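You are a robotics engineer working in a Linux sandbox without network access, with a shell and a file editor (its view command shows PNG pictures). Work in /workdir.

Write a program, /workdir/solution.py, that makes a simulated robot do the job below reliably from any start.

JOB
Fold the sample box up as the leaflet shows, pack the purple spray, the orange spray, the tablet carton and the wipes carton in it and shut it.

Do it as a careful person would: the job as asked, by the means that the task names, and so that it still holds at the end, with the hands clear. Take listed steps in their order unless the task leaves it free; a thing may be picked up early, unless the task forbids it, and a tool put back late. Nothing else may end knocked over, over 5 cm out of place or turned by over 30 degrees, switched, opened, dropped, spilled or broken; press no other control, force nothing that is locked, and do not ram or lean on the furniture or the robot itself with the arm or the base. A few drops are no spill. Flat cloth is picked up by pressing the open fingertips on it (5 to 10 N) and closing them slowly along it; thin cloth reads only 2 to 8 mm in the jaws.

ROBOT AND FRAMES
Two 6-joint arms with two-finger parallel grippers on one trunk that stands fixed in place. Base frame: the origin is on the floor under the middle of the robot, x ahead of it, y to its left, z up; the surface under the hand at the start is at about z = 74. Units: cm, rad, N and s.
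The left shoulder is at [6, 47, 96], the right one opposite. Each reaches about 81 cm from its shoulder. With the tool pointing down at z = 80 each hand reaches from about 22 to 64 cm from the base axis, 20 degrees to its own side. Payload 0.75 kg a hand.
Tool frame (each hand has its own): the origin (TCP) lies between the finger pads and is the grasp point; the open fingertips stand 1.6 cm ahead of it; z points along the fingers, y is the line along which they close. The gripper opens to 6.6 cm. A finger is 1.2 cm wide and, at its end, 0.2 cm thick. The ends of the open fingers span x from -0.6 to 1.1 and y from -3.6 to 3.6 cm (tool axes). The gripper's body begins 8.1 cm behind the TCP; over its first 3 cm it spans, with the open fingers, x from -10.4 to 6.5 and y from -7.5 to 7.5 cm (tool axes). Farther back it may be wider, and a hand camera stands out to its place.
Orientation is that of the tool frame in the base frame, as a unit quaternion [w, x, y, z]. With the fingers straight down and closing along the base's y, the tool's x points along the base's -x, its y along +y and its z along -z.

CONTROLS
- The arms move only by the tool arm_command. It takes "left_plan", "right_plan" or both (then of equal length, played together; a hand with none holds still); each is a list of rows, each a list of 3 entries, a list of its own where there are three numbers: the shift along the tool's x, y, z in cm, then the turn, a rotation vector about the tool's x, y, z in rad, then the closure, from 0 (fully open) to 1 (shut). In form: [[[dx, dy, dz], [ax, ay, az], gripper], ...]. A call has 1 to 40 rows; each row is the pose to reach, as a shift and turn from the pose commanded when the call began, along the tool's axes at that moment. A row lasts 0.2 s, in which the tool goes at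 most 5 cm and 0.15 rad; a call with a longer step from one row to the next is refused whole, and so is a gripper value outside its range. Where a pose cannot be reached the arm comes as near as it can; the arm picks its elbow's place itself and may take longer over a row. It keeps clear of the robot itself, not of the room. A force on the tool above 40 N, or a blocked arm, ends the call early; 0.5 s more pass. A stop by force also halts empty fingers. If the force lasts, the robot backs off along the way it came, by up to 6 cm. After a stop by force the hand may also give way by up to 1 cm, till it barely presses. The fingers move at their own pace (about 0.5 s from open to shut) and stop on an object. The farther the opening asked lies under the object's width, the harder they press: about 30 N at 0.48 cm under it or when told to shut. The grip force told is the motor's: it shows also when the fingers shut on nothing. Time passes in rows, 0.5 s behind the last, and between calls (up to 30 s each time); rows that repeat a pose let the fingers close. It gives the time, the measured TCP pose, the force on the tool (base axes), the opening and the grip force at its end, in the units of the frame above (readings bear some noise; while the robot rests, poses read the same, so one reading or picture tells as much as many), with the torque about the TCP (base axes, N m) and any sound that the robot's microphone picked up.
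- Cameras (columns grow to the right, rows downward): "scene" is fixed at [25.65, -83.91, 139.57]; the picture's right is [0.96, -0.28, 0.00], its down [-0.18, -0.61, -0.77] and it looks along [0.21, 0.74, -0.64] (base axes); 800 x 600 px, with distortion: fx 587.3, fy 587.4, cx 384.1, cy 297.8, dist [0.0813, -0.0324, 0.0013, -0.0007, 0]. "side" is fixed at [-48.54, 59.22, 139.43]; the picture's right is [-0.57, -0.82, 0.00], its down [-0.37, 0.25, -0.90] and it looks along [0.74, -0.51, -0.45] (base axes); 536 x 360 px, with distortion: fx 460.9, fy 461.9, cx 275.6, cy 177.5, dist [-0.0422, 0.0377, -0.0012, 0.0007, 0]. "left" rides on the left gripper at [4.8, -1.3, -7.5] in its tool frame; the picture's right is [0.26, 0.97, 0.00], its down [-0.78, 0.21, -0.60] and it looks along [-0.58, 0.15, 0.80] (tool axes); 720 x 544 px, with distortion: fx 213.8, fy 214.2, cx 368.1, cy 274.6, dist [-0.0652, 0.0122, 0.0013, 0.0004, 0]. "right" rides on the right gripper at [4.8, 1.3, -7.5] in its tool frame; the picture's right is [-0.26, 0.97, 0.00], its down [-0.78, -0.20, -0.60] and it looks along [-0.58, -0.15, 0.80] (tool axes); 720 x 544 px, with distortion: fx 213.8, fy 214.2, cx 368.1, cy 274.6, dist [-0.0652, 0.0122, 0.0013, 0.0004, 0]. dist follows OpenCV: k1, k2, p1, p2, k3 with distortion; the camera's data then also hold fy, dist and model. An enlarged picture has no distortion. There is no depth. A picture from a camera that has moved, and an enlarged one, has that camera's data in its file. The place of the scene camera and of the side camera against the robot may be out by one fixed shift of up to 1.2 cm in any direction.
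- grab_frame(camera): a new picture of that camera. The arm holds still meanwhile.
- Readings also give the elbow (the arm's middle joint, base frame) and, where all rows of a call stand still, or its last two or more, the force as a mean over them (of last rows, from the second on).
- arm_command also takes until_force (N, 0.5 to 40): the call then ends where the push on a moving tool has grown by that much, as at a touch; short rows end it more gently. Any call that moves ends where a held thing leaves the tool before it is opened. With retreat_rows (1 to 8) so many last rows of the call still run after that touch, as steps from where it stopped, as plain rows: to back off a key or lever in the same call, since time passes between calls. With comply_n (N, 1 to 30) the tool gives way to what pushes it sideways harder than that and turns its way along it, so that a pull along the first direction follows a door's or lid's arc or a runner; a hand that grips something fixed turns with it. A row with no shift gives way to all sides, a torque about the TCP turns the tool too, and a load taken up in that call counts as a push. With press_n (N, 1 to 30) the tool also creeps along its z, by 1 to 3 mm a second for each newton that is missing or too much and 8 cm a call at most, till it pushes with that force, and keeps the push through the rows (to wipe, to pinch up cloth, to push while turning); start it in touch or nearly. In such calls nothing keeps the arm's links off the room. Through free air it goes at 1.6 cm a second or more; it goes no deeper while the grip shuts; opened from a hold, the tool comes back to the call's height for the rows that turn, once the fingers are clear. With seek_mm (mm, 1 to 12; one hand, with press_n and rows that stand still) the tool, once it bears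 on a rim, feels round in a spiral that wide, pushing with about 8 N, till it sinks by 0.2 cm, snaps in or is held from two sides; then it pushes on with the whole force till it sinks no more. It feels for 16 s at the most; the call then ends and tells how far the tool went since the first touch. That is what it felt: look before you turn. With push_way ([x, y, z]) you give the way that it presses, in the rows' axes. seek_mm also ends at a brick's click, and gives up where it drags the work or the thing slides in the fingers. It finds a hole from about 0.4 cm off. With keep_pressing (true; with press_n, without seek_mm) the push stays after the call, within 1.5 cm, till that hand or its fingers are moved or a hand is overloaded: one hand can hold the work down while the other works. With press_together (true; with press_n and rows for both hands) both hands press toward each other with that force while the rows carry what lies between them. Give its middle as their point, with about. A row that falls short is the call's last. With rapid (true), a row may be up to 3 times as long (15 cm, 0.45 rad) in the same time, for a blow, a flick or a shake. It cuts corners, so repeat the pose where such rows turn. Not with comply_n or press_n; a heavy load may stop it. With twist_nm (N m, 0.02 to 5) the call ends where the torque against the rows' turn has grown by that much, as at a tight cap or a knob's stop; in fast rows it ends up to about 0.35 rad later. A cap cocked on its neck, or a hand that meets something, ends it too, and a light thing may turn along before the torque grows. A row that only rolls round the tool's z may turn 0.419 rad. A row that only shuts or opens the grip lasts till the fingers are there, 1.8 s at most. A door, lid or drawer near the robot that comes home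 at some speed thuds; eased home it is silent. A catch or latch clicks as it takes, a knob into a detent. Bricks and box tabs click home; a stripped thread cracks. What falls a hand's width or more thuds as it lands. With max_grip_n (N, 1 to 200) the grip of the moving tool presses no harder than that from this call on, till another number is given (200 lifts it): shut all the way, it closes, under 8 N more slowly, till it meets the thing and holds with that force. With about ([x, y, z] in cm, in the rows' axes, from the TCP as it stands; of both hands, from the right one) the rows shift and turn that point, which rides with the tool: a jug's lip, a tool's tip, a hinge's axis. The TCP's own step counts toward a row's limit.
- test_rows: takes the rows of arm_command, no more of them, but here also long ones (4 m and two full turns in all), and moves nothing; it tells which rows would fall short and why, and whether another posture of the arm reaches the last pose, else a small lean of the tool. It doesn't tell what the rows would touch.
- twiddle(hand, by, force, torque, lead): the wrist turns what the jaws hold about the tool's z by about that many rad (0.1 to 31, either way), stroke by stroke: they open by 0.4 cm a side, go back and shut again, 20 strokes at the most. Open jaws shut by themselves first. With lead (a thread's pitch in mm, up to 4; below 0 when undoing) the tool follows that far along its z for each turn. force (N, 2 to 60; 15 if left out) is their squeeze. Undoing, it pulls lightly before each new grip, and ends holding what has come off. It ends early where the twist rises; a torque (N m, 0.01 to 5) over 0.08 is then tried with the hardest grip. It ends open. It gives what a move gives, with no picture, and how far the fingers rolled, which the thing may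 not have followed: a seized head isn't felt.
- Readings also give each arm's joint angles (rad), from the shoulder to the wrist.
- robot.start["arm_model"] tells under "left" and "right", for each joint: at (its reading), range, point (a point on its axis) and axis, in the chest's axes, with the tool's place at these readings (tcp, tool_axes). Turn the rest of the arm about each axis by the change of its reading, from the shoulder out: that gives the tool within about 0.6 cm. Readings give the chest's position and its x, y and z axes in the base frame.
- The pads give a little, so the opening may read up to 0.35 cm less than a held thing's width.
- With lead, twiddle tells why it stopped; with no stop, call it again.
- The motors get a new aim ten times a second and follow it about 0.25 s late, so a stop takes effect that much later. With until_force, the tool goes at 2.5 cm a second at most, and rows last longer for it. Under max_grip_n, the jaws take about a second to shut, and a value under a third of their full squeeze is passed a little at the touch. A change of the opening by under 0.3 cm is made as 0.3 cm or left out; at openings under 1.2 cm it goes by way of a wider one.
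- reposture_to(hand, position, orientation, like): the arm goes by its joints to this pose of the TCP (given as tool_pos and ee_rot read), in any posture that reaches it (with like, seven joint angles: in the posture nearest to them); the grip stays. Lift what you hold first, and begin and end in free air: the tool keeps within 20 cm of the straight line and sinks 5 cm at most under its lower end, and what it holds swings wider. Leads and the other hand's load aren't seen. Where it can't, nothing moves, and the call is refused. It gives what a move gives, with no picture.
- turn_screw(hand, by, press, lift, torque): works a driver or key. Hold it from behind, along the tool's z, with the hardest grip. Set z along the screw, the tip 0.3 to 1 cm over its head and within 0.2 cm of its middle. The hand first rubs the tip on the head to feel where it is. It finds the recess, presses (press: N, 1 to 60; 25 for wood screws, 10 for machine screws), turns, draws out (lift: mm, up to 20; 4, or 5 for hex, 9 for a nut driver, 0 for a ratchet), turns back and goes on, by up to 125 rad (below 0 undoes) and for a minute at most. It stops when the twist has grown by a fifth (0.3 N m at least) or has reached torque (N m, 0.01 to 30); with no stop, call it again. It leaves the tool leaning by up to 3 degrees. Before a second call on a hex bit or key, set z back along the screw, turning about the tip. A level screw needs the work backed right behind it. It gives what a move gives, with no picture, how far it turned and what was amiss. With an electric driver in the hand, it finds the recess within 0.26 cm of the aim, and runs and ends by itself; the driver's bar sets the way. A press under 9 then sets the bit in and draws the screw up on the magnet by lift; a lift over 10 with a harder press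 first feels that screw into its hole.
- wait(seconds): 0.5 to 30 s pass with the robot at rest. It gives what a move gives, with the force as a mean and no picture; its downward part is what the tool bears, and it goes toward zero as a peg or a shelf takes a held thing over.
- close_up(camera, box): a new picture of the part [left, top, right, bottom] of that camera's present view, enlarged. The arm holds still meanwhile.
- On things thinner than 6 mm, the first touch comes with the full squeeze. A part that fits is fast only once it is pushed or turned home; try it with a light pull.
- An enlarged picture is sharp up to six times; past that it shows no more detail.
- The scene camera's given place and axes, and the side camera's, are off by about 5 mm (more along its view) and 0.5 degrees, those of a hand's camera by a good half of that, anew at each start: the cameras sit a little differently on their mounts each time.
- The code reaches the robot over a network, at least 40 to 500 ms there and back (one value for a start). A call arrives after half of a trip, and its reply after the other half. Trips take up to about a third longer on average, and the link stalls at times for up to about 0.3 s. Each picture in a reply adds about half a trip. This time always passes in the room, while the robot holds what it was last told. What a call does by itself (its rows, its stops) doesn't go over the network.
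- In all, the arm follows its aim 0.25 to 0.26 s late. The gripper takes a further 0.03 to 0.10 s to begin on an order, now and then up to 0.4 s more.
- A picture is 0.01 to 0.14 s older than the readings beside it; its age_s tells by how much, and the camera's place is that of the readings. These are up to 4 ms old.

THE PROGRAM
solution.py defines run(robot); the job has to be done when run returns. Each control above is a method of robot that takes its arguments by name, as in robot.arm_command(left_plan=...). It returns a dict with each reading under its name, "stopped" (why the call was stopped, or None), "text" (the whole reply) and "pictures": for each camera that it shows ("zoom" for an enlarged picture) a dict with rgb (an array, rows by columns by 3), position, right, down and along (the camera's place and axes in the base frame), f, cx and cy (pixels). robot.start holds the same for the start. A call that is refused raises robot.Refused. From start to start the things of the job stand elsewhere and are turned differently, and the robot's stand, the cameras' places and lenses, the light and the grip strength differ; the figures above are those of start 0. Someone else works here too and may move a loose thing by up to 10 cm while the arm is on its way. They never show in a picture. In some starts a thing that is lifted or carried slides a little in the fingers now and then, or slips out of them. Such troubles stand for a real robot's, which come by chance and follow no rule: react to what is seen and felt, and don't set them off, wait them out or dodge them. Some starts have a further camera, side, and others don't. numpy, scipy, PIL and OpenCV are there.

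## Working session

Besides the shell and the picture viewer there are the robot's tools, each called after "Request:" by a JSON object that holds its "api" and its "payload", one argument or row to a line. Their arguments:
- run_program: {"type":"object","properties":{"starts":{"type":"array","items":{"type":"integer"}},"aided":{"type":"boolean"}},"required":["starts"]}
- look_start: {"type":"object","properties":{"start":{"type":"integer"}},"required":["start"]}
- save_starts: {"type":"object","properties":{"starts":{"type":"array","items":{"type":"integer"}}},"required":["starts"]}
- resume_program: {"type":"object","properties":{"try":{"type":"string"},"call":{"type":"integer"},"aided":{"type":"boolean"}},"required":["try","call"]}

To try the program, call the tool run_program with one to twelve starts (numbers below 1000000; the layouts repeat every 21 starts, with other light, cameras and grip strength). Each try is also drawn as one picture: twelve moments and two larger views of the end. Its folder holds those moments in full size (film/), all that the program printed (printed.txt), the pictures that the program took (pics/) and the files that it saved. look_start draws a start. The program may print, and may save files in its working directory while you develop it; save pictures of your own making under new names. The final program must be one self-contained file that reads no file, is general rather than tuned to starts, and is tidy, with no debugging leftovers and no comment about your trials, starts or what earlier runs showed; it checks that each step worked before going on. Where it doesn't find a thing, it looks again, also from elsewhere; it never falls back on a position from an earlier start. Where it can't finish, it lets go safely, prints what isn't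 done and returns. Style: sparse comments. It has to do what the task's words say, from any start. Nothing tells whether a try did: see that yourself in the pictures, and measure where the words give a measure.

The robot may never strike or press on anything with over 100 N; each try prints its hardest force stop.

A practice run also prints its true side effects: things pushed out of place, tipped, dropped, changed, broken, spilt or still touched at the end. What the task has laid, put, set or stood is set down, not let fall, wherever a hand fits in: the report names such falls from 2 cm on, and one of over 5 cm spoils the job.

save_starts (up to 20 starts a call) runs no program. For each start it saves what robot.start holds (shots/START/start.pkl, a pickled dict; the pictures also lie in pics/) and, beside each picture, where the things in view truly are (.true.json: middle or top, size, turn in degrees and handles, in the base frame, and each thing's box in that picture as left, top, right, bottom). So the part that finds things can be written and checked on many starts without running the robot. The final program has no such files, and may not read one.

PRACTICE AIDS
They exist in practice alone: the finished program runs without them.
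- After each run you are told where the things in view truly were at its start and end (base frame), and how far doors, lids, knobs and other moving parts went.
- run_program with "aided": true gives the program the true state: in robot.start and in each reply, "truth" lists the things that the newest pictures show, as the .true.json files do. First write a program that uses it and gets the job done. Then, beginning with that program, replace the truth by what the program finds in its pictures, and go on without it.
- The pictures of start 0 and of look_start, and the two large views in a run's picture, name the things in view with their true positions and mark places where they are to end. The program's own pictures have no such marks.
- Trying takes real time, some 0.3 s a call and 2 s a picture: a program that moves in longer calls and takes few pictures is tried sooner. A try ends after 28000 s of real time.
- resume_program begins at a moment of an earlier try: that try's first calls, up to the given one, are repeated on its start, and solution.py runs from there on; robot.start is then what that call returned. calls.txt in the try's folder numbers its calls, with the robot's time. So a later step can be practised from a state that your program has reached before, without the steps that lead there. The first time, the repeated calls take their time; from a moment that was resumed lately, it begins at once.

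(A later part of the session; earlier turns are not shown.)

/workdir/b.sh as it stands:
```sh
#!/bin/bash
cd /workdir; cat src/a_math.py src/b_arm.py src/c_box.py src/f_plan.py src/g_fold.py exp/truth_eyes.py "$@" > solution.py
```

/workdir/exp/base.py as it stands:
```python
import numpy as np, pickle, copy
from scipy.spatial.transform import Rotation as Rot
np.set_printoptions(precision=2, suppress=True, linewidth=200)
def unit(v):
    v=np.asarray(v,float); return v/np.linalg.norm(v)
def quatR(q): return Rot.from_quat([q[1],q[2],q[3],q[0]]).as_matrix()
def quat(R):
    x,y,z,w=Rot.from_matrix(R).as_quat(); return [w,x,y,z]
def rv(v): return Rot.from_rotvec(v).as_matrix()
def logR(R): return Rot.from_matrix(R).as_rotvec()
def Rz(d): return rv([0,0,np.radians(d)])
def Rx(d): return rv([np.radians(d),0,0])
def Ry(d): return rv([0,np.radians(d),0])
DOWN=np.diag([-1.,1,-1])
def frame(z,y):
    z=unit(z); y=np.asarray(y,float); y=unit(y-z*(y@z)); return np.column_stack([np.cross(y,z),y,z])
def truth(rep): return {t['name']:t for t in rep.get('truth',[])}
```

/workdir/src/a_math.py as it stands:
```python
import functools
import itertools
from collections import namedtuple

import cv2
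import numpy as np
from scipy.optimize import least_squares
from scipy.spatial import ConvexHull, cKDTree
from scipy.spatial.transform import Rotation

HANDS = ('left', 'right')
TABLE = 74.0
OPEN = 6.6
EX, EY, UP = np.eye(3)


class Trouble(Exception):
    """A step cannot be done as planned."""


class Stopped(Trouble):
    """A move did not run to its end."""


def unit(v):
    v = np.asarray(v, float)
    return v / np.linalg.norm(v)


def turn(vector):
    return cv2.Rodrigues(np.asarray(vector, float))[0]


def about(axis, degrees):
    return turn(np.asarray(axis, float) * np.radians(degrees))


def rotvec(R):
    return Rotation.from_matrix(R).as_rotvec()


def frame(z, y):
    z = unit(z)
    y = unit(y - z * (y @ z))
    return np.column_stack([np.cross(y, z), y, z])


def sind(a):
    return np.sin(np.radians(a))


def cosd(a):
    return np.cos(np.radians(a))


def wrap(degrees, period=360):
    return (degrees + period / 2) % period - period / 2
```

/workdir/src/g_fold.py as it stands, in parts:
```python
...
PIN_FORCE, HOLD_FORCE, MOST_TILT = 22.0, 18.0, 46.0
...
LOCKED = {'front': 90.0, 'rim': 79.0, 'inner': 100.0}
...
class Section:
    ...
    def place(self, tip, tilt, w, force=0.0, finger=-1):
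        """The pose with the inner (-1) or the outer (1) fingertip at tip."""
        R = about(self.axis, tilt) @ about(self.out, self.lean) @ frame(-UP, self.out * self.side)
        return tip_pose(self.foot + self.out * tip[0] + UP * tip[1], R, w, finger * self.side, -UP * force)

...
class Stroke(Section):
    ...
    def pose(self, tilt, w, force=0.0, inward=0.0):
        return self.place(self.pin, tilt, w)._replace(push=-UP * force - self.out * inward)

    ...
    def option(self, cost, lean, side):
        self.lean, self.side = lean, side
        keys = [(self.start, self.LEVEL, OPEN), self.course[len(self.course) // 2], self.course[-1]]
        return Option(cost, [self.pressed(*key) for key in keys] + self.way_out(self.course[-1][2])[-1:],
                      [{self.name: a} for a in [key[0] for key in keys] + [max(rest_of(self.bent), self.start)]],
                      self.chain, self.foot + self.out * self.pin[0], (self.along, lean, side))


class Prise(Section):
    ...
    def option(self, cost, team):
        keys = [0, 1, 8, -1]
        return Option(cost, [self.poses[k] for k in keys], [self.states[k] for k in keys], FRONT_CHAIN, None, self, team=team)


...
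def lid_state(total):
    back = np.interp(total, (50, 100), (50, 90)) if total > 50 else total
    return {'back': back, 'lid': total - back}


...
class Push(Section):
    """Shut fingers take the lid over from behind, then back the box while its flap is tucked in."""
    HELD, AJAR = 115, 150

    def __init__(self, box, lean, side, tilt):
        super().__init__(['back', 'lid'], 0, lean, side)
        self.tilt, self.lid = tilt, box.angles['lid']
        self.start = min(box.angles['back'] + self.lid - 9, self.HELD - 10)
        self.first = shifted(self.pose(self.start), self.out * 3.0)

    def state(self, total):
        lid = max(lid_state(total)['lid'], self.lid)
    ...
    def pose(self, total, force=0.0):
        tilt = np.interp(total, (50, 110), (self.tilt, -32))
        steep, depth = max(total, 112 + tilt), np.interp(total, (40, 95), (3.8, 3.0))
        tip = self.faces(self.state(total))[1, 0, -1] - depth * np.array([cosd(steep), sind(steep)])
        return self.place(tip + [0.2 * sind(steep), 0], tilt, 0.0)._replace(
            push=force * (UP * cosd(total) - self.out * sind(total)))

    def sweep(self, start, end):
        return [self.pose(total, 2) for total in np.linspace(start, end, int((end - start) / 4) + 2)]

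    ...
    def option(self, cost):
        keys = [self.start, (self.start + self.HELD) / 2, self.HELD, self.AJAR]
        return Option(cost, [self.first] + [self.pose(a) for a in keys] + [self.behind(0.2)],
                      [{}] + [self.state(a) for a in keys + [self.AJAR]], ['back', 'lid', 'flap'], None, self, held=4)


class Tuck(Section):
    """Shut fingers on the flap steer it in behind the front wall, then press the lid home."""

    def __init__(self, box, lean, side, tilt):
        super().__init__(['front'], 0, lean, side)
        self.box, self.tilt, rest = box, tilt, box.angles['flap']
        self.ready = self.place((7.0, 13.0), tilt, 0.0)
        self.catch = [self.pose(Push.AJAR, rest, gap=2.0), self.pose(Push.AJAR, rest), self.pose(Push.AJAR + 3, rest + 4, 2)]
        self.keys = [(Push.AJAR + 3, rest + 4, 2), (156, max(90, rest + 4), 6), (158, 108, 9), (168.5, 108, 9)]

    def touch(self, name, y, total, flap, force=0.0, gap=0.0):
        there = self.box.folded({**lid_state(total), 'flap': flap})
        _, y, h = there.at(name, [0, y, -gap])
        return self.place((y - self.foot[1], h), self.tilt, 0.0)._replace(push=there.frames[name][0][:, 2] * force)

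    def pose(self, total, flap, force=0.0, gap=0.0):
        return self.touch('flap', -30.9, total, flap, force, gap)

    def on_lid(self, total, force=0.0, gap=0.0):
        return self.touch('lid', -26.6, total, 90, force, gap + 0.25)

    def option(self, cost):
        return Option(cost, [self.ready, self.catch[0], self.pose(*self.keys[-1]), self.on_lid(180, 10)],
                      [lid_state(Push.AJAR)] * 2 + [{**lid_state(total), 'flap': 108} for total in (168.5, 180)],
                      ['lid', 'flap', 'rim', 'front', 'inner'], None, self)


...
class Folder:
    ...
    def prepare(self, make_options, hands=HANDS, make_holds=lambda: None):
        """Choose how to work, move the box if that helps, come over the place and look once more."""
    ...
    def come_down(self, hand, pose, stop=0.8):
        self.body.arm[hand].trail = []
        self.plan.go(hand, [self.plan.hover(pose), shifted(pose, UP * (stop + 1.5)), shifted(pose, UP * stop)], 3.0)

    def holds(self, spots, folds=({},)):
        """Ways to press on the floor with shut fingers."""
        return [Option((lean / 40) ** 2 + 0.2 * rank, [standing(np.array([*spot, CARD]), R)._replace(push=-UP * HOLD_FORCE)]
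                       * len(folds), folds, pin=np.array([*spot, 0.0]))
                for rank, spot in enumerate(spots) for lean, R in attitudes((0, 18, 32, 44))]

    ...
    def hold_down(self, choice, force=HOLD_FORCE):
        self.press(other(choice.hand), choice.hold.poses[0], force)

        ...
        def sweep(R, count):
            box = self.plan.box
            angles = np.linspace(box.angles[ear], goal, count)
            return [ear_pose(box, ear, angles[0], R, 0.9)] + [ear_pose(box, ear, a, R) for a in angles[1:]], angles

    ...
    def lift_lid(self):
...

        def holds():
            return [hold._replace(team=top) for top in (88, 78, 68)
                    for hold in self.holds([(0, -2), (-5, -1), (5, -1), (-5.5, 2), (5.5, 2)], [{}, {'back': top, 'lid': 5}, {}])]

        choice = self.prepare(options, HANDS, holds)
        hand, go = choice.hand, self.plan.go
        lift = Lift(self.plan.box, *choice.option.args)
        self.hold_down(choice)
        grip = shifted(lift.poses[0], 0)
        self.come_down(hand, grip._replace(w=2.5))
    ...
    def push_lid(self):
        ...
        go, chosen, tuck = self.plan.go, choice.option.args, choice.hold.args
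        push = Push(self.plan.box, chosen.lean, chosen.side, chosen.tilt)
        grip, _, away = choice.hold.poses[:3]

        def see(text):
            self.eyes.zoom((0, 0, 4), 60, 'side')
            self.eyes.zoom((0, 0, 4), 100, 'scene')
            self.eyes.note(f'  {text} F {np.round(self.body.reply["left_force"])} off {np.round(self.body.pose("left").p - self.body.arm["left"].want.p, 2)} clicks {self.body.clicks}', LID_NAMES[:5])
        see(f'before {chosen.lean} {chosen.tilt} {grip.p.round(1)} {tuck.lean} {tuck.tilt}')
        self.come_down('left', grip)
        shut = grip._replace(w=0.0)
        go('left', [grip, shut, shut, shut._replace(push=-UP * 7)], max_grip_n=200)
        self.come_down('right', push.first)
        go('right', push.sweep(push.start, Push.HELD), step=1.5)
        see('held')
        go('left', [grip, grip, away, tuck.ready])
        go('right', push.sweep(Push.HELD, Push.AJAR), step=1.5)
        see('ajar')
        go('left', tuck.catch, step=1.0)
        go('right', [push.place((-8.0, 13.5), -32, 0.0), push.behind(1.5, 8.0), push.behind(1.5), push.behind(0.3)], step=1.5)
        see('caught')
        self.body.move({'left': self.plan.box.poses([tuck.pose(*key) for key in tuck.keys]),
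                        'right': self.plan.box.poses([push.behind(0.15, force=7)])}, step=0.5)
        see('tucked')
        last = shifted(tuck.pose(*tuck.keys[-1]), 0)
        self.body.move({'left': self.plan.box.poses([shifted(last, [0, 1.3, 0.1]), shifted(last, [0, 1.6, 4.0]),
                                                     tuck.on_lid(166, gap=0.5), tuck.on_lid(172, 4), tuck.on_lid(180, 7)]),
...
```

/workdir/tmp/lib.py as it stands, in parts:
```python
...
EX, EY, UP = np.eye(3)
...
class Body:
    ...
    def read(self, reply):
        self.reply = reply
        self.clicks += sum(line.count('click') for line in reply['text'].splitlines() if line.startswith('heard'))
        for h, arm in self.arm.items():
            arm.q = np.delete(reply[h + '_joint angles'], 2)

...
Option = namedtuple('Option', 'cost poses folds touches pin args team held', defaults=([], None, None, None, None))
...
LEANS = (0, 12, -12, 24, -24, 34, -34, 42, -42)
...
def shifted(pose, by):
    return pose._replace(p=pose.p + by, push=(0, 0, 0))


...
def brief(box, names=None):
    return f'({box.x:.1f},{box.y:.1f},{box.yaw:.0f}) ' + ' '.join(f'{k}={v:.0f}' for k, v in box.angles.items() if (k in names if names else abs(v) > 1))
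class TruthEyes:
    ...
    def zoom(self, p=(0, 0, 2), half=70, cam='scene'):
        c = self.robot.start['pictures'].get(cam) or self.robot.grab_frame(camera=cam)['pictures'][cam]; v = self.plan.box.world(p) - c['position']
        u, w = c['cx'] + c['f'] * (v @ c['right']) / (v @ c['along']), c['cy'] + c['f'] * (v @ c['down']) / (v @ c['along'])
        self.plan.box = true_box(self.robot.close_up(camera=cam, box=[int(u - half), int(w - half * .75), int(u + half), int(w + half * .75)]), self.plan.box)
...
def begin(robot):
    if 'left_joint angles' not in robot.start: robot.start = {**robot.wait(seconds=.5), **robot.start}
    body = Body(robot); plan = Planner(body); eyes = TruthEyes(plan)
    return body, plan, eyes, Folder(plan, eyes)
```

Request:
{"api": "resume_program", "payload": {
  "try": "077_start9",
  "call": 689,
  "aided": true
}}

```text
start 9: the program crashed; ended at 1258 s after 355 calls; force stops 0; side effects: sample rest tipped; sample rest on the floor; sample purple on the floor; sample orange on the floor; sample rest was pushed out of place; sample box lid is still touched; picture: runs/082_start9/film.png
truly, at the start (base frame, cm): sample box middle [38.3, -8.9, 74.1], turned 176.0 degrees; purple spray middle [27.6, 26.2, 76.1], turned -92.0 degrees; sample box inside top [38.3, -9.1, 74.3], turned 176.0 degrees; orange spray middle [27.4, 19.8, 76.1], turned -92.0 degrees; tablet carton middle [50.3, 14.1, 75.1], turned 4.0 degrees; wipes carton middle [51.7, 25.2, 75.0], turned 37.0 degrees; bottle rest middle [27.4, 23.0, 74.6], turned -92.0 degrees; sample box right side middle [26.3, -8.1, 74.1], turned to 0.0 degrees (shut 90.0, open 0.0); sample box right front ear middle [27.0, 2.6, 74.1], turned to -0.0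 degrees (shut 90.0, open 0.0); sample box inner wall middle [39.4, 7.0, 74.1], turned to 0.0 degrees (shut 90.0, open 0.0); sample box right back ear middle [25.6, -18.6, 74.1], turned to 0.0 degrees (shut 90.0, open 0.0); sample box front wall middle [39.0, 1.6, 74.1], turned to -0.0 degrees (shut 90.0, open 0.0); sample box wall top middle [39.2, 4.4, 74.1], turned to -0.0 degrees (shut 90.0, open 0.0); sample box back wall middle [37.6, -19.5, 74.1], turned to -0.0 degrees (shut 90.0, open 0.0); sample box left side middle [50.3, -9.7, 74.1], turned to 0.0 degrees (shut 90.0, open 0.0); sample box right lid wing middle [25.9, -29.1, 74.1], turned to 0.0 degrees (shut 90.0, open 0.0)
truly, at the end (base frame, cm): sample box middle [31.9, 39.1, 73.7], turned -174.0 degrees; tablet carton middle [50.3, 14.1, 75.1], turned 4.0 degrees; wipes carton middle [51.7, 25.2, 75.0], turned 37.0 degrees; sample box back wall middle [32.9, 29.3, 75.9], turned to 38.8 degrees (shut 90.0, open 0.0); sample box right back ear middle [25.7, 30.9, 76.7], turned to 92.2 degrees (shut 90.0, open 0.0); sample box left back ear middle [39.5, 32.3, 76.6], turned to 91.7 degrees (shut 90.0, open 0.0); sample box lid middle [33.6, 22.7, 83.4], turned to 7.9 degrees (shut 90.0, open 0.0); sample box right lid wing middle [24.3, 22.9, 84.9], turned to 88.3 degrees (shut 90.0, open 0.0); sample box lid flap middle [34.1, 18.5, 91.2], turned to 59.4 degrees (shut 90.0, open 0.0); sample box right side middle [22.3, 38.3, 76.2], turned to 90.1 degrees (shut 90.0, open 0.0); sample box left lid wing middle [42.6, 24.8, 84.8], turned to 92.4 degrees (shut 90.0, open 0.0); sample box left side middle [41.4, 40.3, 76.1], turned to 90.5 degrees (shut 90.0, open 0.0); sample box inner wall middle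 [31.1, 46.7, 75.8], turned to 98.9 degrees (shut 90.0, open 0.0); sample box wall top middle [31.1, 47.3, 78.1], turned to 80.1 degrees (shut 90.0, open 0.0); sample box front wall middle [31.0, 47.4, 75.6], turned to 89.5 degrees (shut 90.0, open 0.0); sample box right front ear middle [24.4, 46.4, 75.7], turned to 89.6 degrees (shut 90.0, open 0.0)
truly, parts that move: sample box right side turns from 90 (shut) to 0 (open) degrees: 0 at the start, 0 to 90.1 on the way, 90.1 at the end; sample box right front ear turns from 90 (shut) to 0 (open) degrees: -0 at the start, -0 to 89.6 on the way, 89.6 at the end; sample box inner wall turns from 90 (shut) to 0 (open) degrees: 0 at the start, 0 to 99 on the way, 98.9 at the end; sample box right back ear turns from 90 (shut) to 0 (open) degrees: 0 at the start, 0 to 92.7 on the way, 92.2 at the end; sample box front wall turns from 90 (shut) to 0 (open) degrees: -0 at the start, -0 to 89.5 on the way, 89.5 at the end; sample box wall top turns from 90 (shut) to 0 (open) degrees: -0 at the start, -0 to 80.1 on the way, 80.1 at the end; sample box back wall turns from 90 (shut) to 0 (open) degrees: -0 at the start, -0.3 to 71.8 on the way, 38.8 at the end; sample box left side turns from 90 (shut) to 0 (open) degrees: 0 at the start, 0 to 90.6 on the way, 90.5 at the end
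ing-=89
  lifted ('-', 1, 78, 24) op 0.22 56 | (31.5,-7.1,22) back=-0 lid=2 flap=60 rear ear+=92 rear ear-=93 wing+=92 wing-=88
  lifted ('-', 1, 78, 24) op 0.22 78 | (31.4,-7.0,21) back=-0 lid=2 flap=60 rear ear+=92 rear ear-=93 wing+=92 wing-=89
lift | (31.2,-6.8,21) back=39 lid=-1 flap=59 rear ear+=92 rear ear-=93 wing+=92 wing-=88
  drag right to (31.2,-6.8,0) | (31.2,-6.8,0) side+=90 side-=90
  drag right to (33.2,-3.8,0) | (33.1,-3.8,0) side+=90 side-=90
  before 0 -45 [9.6 2.7 4.6] 0 -46 F [ 16. -15.  -5.] off [-0.09 -0.07  0.14] clicks 0 | (33.1,-3.8,0) back=26 lid=-1 flap=59 wing+=92 wing-=88
  held F [-2.  3. 13.] off [ 0.45 -0.18  0.13] clicks 0 | (33.6,-3.8,0) back=26 lid=24 flap=59 wing+=92 wing-=88
  ajar F [10. -6. -6.] off [-0.03  0.04  0.14] clicks 0 | (33.3,8.9,1) back=72 lid=13 flap=59 wing+=92 wing-=88
  caught F [ 1. -1.  5.] off [-0.23  0.17 -0.56] clicks 0 | (32.6,23.9,6) back=40 lid=8 flap=59 wing+=92 wing-=88
  tucked F [-2.  2. -1.] off [-0.06 -0.44  0.27] clicks 0 | (31.9,39.1,6) back=39 lid=8 flap=59 wing+=92 wing-=88
Traceback (most recent call last):
  File "solution.py", line 1310, in run
    f.push_lid()
    ~~~~~~~~~~^^
  File "solution.py", line 1254, in push_lid
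    self.body.move({'left': self.plan.box.poses([shifted(last, [0, 1.3, 0.1]), shifted(last, [0, 1.6, 4.0]),
    ~~~~~~~~~~~~~~^^^^^^^^^^^^^^^^^^^^^^^^^^^^^^^^^^^^^^^^^^^^^^^^^^^^^^^^^^^^^^^^^^^^^^^^^^^^^^^^^^^^^^^^^^
  File "solution.py", line 240, in move
    last, aim = aims[-1], {h: self.arm[h].aim(rows[h][min(i, len(rows[h]) - 1)]) for h in ways}
                              ~~~~~~~~~~~~~~~^^^^^^^^^^^^^^^^^^^^^^^^^^^^^^^^^^^
  File "solution.py", line 173, in aim
    raise Trouble(f'the {self.hand} arm cannot reach {np.round(pose.p)}')
<run_path>.Trouble: the right arm cannot reach [34. 17. 79.]
```

```bash
cd /workdir; cut -c1-150 runs/082_start9/printed.txt | head -17
```

```text
right lean -12 plan 52 peak 27 P 27 42/4.77(5.47)/6N slid -0.4 | (31.0,-8.7,20) wing+=17
right lean -24 plan 80 peak 27 P 27 70/4.03 70/4.03(4.34)/7N slid -0.3 | (30.5,-8.9,19) wing+=34
right lean -12 plan 152 peak 26 P 26 110/2.48 150/1.04 150/1.04(1.14)/0N slid -0.1 | (30.4,-9.0,19) wing+=84
right lean -12 plan 159 peak 26 P 28 166/0.81 166/0.81(1.14)/0N slid 0.1 | (30.5,-9.0,19) wing+=93
  drag right to (32.5,-9.0,36) | (32.4,-9.2,36) side+=91 side-=90
right lean 0 plan 52 peak 34 P 24 17/4.51(5.47)/0N slid -0.3 | (33.0,-8.8,37) wing-=17
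right lean 12 plan 80 peak 34 P 20 74/4.22 74/4.22(4.35)/3N slid -0.1 | (33.2,-8.5,37) wing-=35
  drag left to (31.2,-8.5,24) | (31.2,-8.5,24) side+=90 side-=90
right lean 12 plan 152 peak 34 P 19 103/2.74 154/0.78 154/0.78(1.16)/6N slid -0.1 | (31.8,-8.3,24) wing-=81
right lean 0 plan 159 peak 32 P 18 161/0.89 161/0.89(1.13)/0N slid -0.1 | (31.9,-8.3,23) wing-=89
right lean 0 plan 51 peak 33 P 22 42/4.77(5.49)/5N slid 0.0 | (31.8,-7.9,23) flap=16
right lean 0 plan 79 peak 33 P 22 70/3.96 70/3.96(4.40)/6N slid -0.2 | (31.6,-7.4,23) flap=34
right lean 0 plan 114 peak 32 P 25 113/2.41 111/2.44 111/2.44(2.75)/0N slid 0.1 | (31.5,-6.8,23) flap=60
  lifted ('-', 1, 78, 24) op 0.22 26 | (31.6,-7.2,23) back=-0 lid=2 flap=60 rear ear+=92 rear ear-=93 wing+=92 wing-=89
  lifted ('-', 1, 78, 24) op 0.22 56 | (31.5,-7.1,22) back=-0 lid=2 flap=60 rear ear+=92 rear ear-=93 wing+=92 wing-=88
  lifted ('-', 1, 78, 24) op 0.22 78 | (31.4,-7.0,21) back=-0 lid=2 flap=60 rear ear+=92 rear ear-=93 wing+=92 wing-=89
lift | (31.2,-6.8,21) back=39 lid=-1 flap=59 rear ear+=92 rear ear-=93 wing+=92 wing-=88
```

```bash
cd /workdir; python3 - <<'E'
s=open('/workdir/src/g_fold.py').read()
s=s.replace('''    HELD, AJAR = 115, 150
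''','''    AJAR = 150
''').replace("self.HELD - 10)","self.AJAR - 20)")
s=s.replace("keys = [self.start, (self.start + self.HELD) / 2, self.HELD, self.AJAR]","keys = np.linspace(self.start, self.AJAR, 4).tolist()")
s=s.replace("['back', 'lid', 'flap'], None, self, held=4)","['back', 'lid', 'flap'], None, self)")
s=s.replace('''"""Shut fingers on the flap steer it in behind the front wall, then press the lid home."""''','''"""Shut fingers hold the box by its rim, steer the flap in behind the front wall and press the lid home."""''')
s=s.replace('''        self.ready = self.place((7.0, 13.0), tilt, 0.0)
''','''        self.rim = self.place((-0.35, 5.15), tilt, 0.0, HOLD_FORCE, finger=1)
        self.ready = self.place((4.5, 12.0), tilt, 0.0)
''')
s=s.replace('''        return Option(cost, [self.ready, self.catch[0], self.pose(*self.keys[-1]), self.on_lid(180, 10)],
                      [lid_state(Push.AJAR)] * 2 + [''','''        return Option(cost, [self.rim, self.ready, self.catch[0], self.pose(*self.keys[-1]), self.on_lid(180, 10)],
                      [{}] + [lid_state(Push.AJAR)] * 2 + [''')
old=s[s.index("        def holds():\n            tucks = "):s.index("        def see(text):")]
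new='''        def holds():
            return [Tuck(self.plan.box, lean, side, tilt).option((lean / 30) ** 2 + abs(tilt + 46) / 10)
                    for lean in LEANS[:7] for side in (1, -1) for tilt in (-46, -54)]

        choice = self.prepare(options, ['right'], holds)
        go, chosen, tuck = self.plan.go, choice.option.args, choice.hold.args
        push = Push(self.plan.box, chosen.lean, chosen.side, chosen.tilt)

'''
s=s.replace(old,new)
old=s[s.index("        see(f'before {chosen.lean}"):s.index("        go('left', tuck.catch, step=1.0)")]
new='''        see(f'before {chosen.lean} {chosen.tilt} {tuck.lean} {tuck.tilt}')
        self.hold_down(choice)
        see('rim')
        self.come_down('right', push.first)
        go('right', push.sweep(push.start, Push.AJAR), step=1.5)
        see('ajar')
        go('left', [shifted(tuck.rim, UP * 0.4), shifted(tuck.rim, [0, 3.5, 2.0]), tuck.ready])
        self.plan.nudge['left'] = 0.0
        see('free')
'''
s=s.replace(old,new)
s=s.replace('''            self.eyes.zoom((0, 0, 4), 100, 'scene')
''','''            self.eyes.zoom((0, 0, 4), 100, 'scene')
            assert np.linalg.norm(self.plan.box.origin - origin) < 2.5, brief(self.plan.box)
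''').replace("        def see(text):","        origin = self.plan.box.origin\n        def see(text):")
open('/workdir/src/g_fold.py','w').write(s)
open('/workdir/exp/m5.py','w').write('''BOX=(33.1,-3.8,0)
ANGLES={'side+':90,'side-':90,'fore ear+':90,'fore ear-':90,'rear ear+':92,'rear ear-':93,**LOCKED,'wing+':92,'wing-':88,'flap':59,'back':26}
def run(robot):
    body,plan,eyes,f=begin(robot)
    f.push_lid()
''')
E
./b.sh exp/m5.py; python3 mock.py 9 2>&1| cut -c1-130 | grep -E "drag|mock|Trouble|before|Err"; grep -v test_rows runs/082_start9/calls.txt | tail -52 | head -22 | tr '\n' ';'
```

```text
  before 0 -55 0 -46 F [0 0 0] off [-0.03  0.08  1.03] clicks 0 | (33.1,-3.8,0) back=26 lid=0 flap=59 wing+=92 wing-=88
mock ok 97.0 22
971 1173.0 s grab_frame;973 1175.1 s arm_command;975 1179.5 s arm_command;977 1181.4 s arm_command;978 1181.5 s grab_frame;979 1183.1 s reposture_to;981 1188.6 s arm_command;983 1190.3 s arm_command;984 1190.4 s grab_frame;986 1192.6 s arm_command;988 1196.8 s arm_command;990 1198.7 s arm_command;991 1198.8 s grab_frame;992 1199.8 s reposture_to;994 1203.9 s arm_command;995 1204.7 s reposture_to;997 1209.7 s arm_command;998 1210.6 s reposture_to;1000 1213.5 s arm_command;1001 1214.3 s reposture_to;1003 1215.4 s arm_command;1004 1215.5 s grab_frame;
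```

```bash
cd /workdir && ls && wc -l src/*.py exp/*.py solution.py && cat b.sh
```

```text
b.sh
build.sh
exp
lib.sh
mock.py
peak.sh
pics
runs
shots
solution.py
src
start0
tmp
tools_montage.py
    59 src/a_math.py
   213 src/b_arm.py
   160 src/c_box.py
   218 src/f_plan.py
   607 src/g_fold.py
    17 exp/base.py
    81 exp/bot.py
    11 exp/d1.py
    18 exp/e1.py
    25 exp/e10.py
     8 exp/e11.py
    27 exp/e12.py
    10 exp/e13.py
    23 exp/e2.py
    22 exp/e3.py
    26 exp/e4.py
    23 exp/e5.py
    14 exp/e6.py
    20 exp/e7.py
    18 exp/e8.py
    27 exp/e9.py
    31 exp/kin.py
    17 exp/m1.py
     7 exp/m10.py
     6 exp/m11.py
    14 exp/m12.py
    11 exp/m13.py
     6 exp/m14.py
    13 exp/m15.py
    20 exp/m16.py
    16 exp/m17.py
     7 exp/m2.py
    25 exp/m3.py
     9 exp/m4.py
     5 exp/m5.py
    22 exp/m6.py
     8 exp/m7.py
    19 exp/m8.py
    16 exp/m9.py
    10 exp/raw.py
    36 exp/truth_eyes.py
  1298 solution.py
  3223 total
#!/bin/bash
cd /workdir; cat src/a_math.py src/b_arm.py src/c_box.py src/f_plan.py src/g_fold.py exp/truth_eyes.py "$@" > solution.py
```

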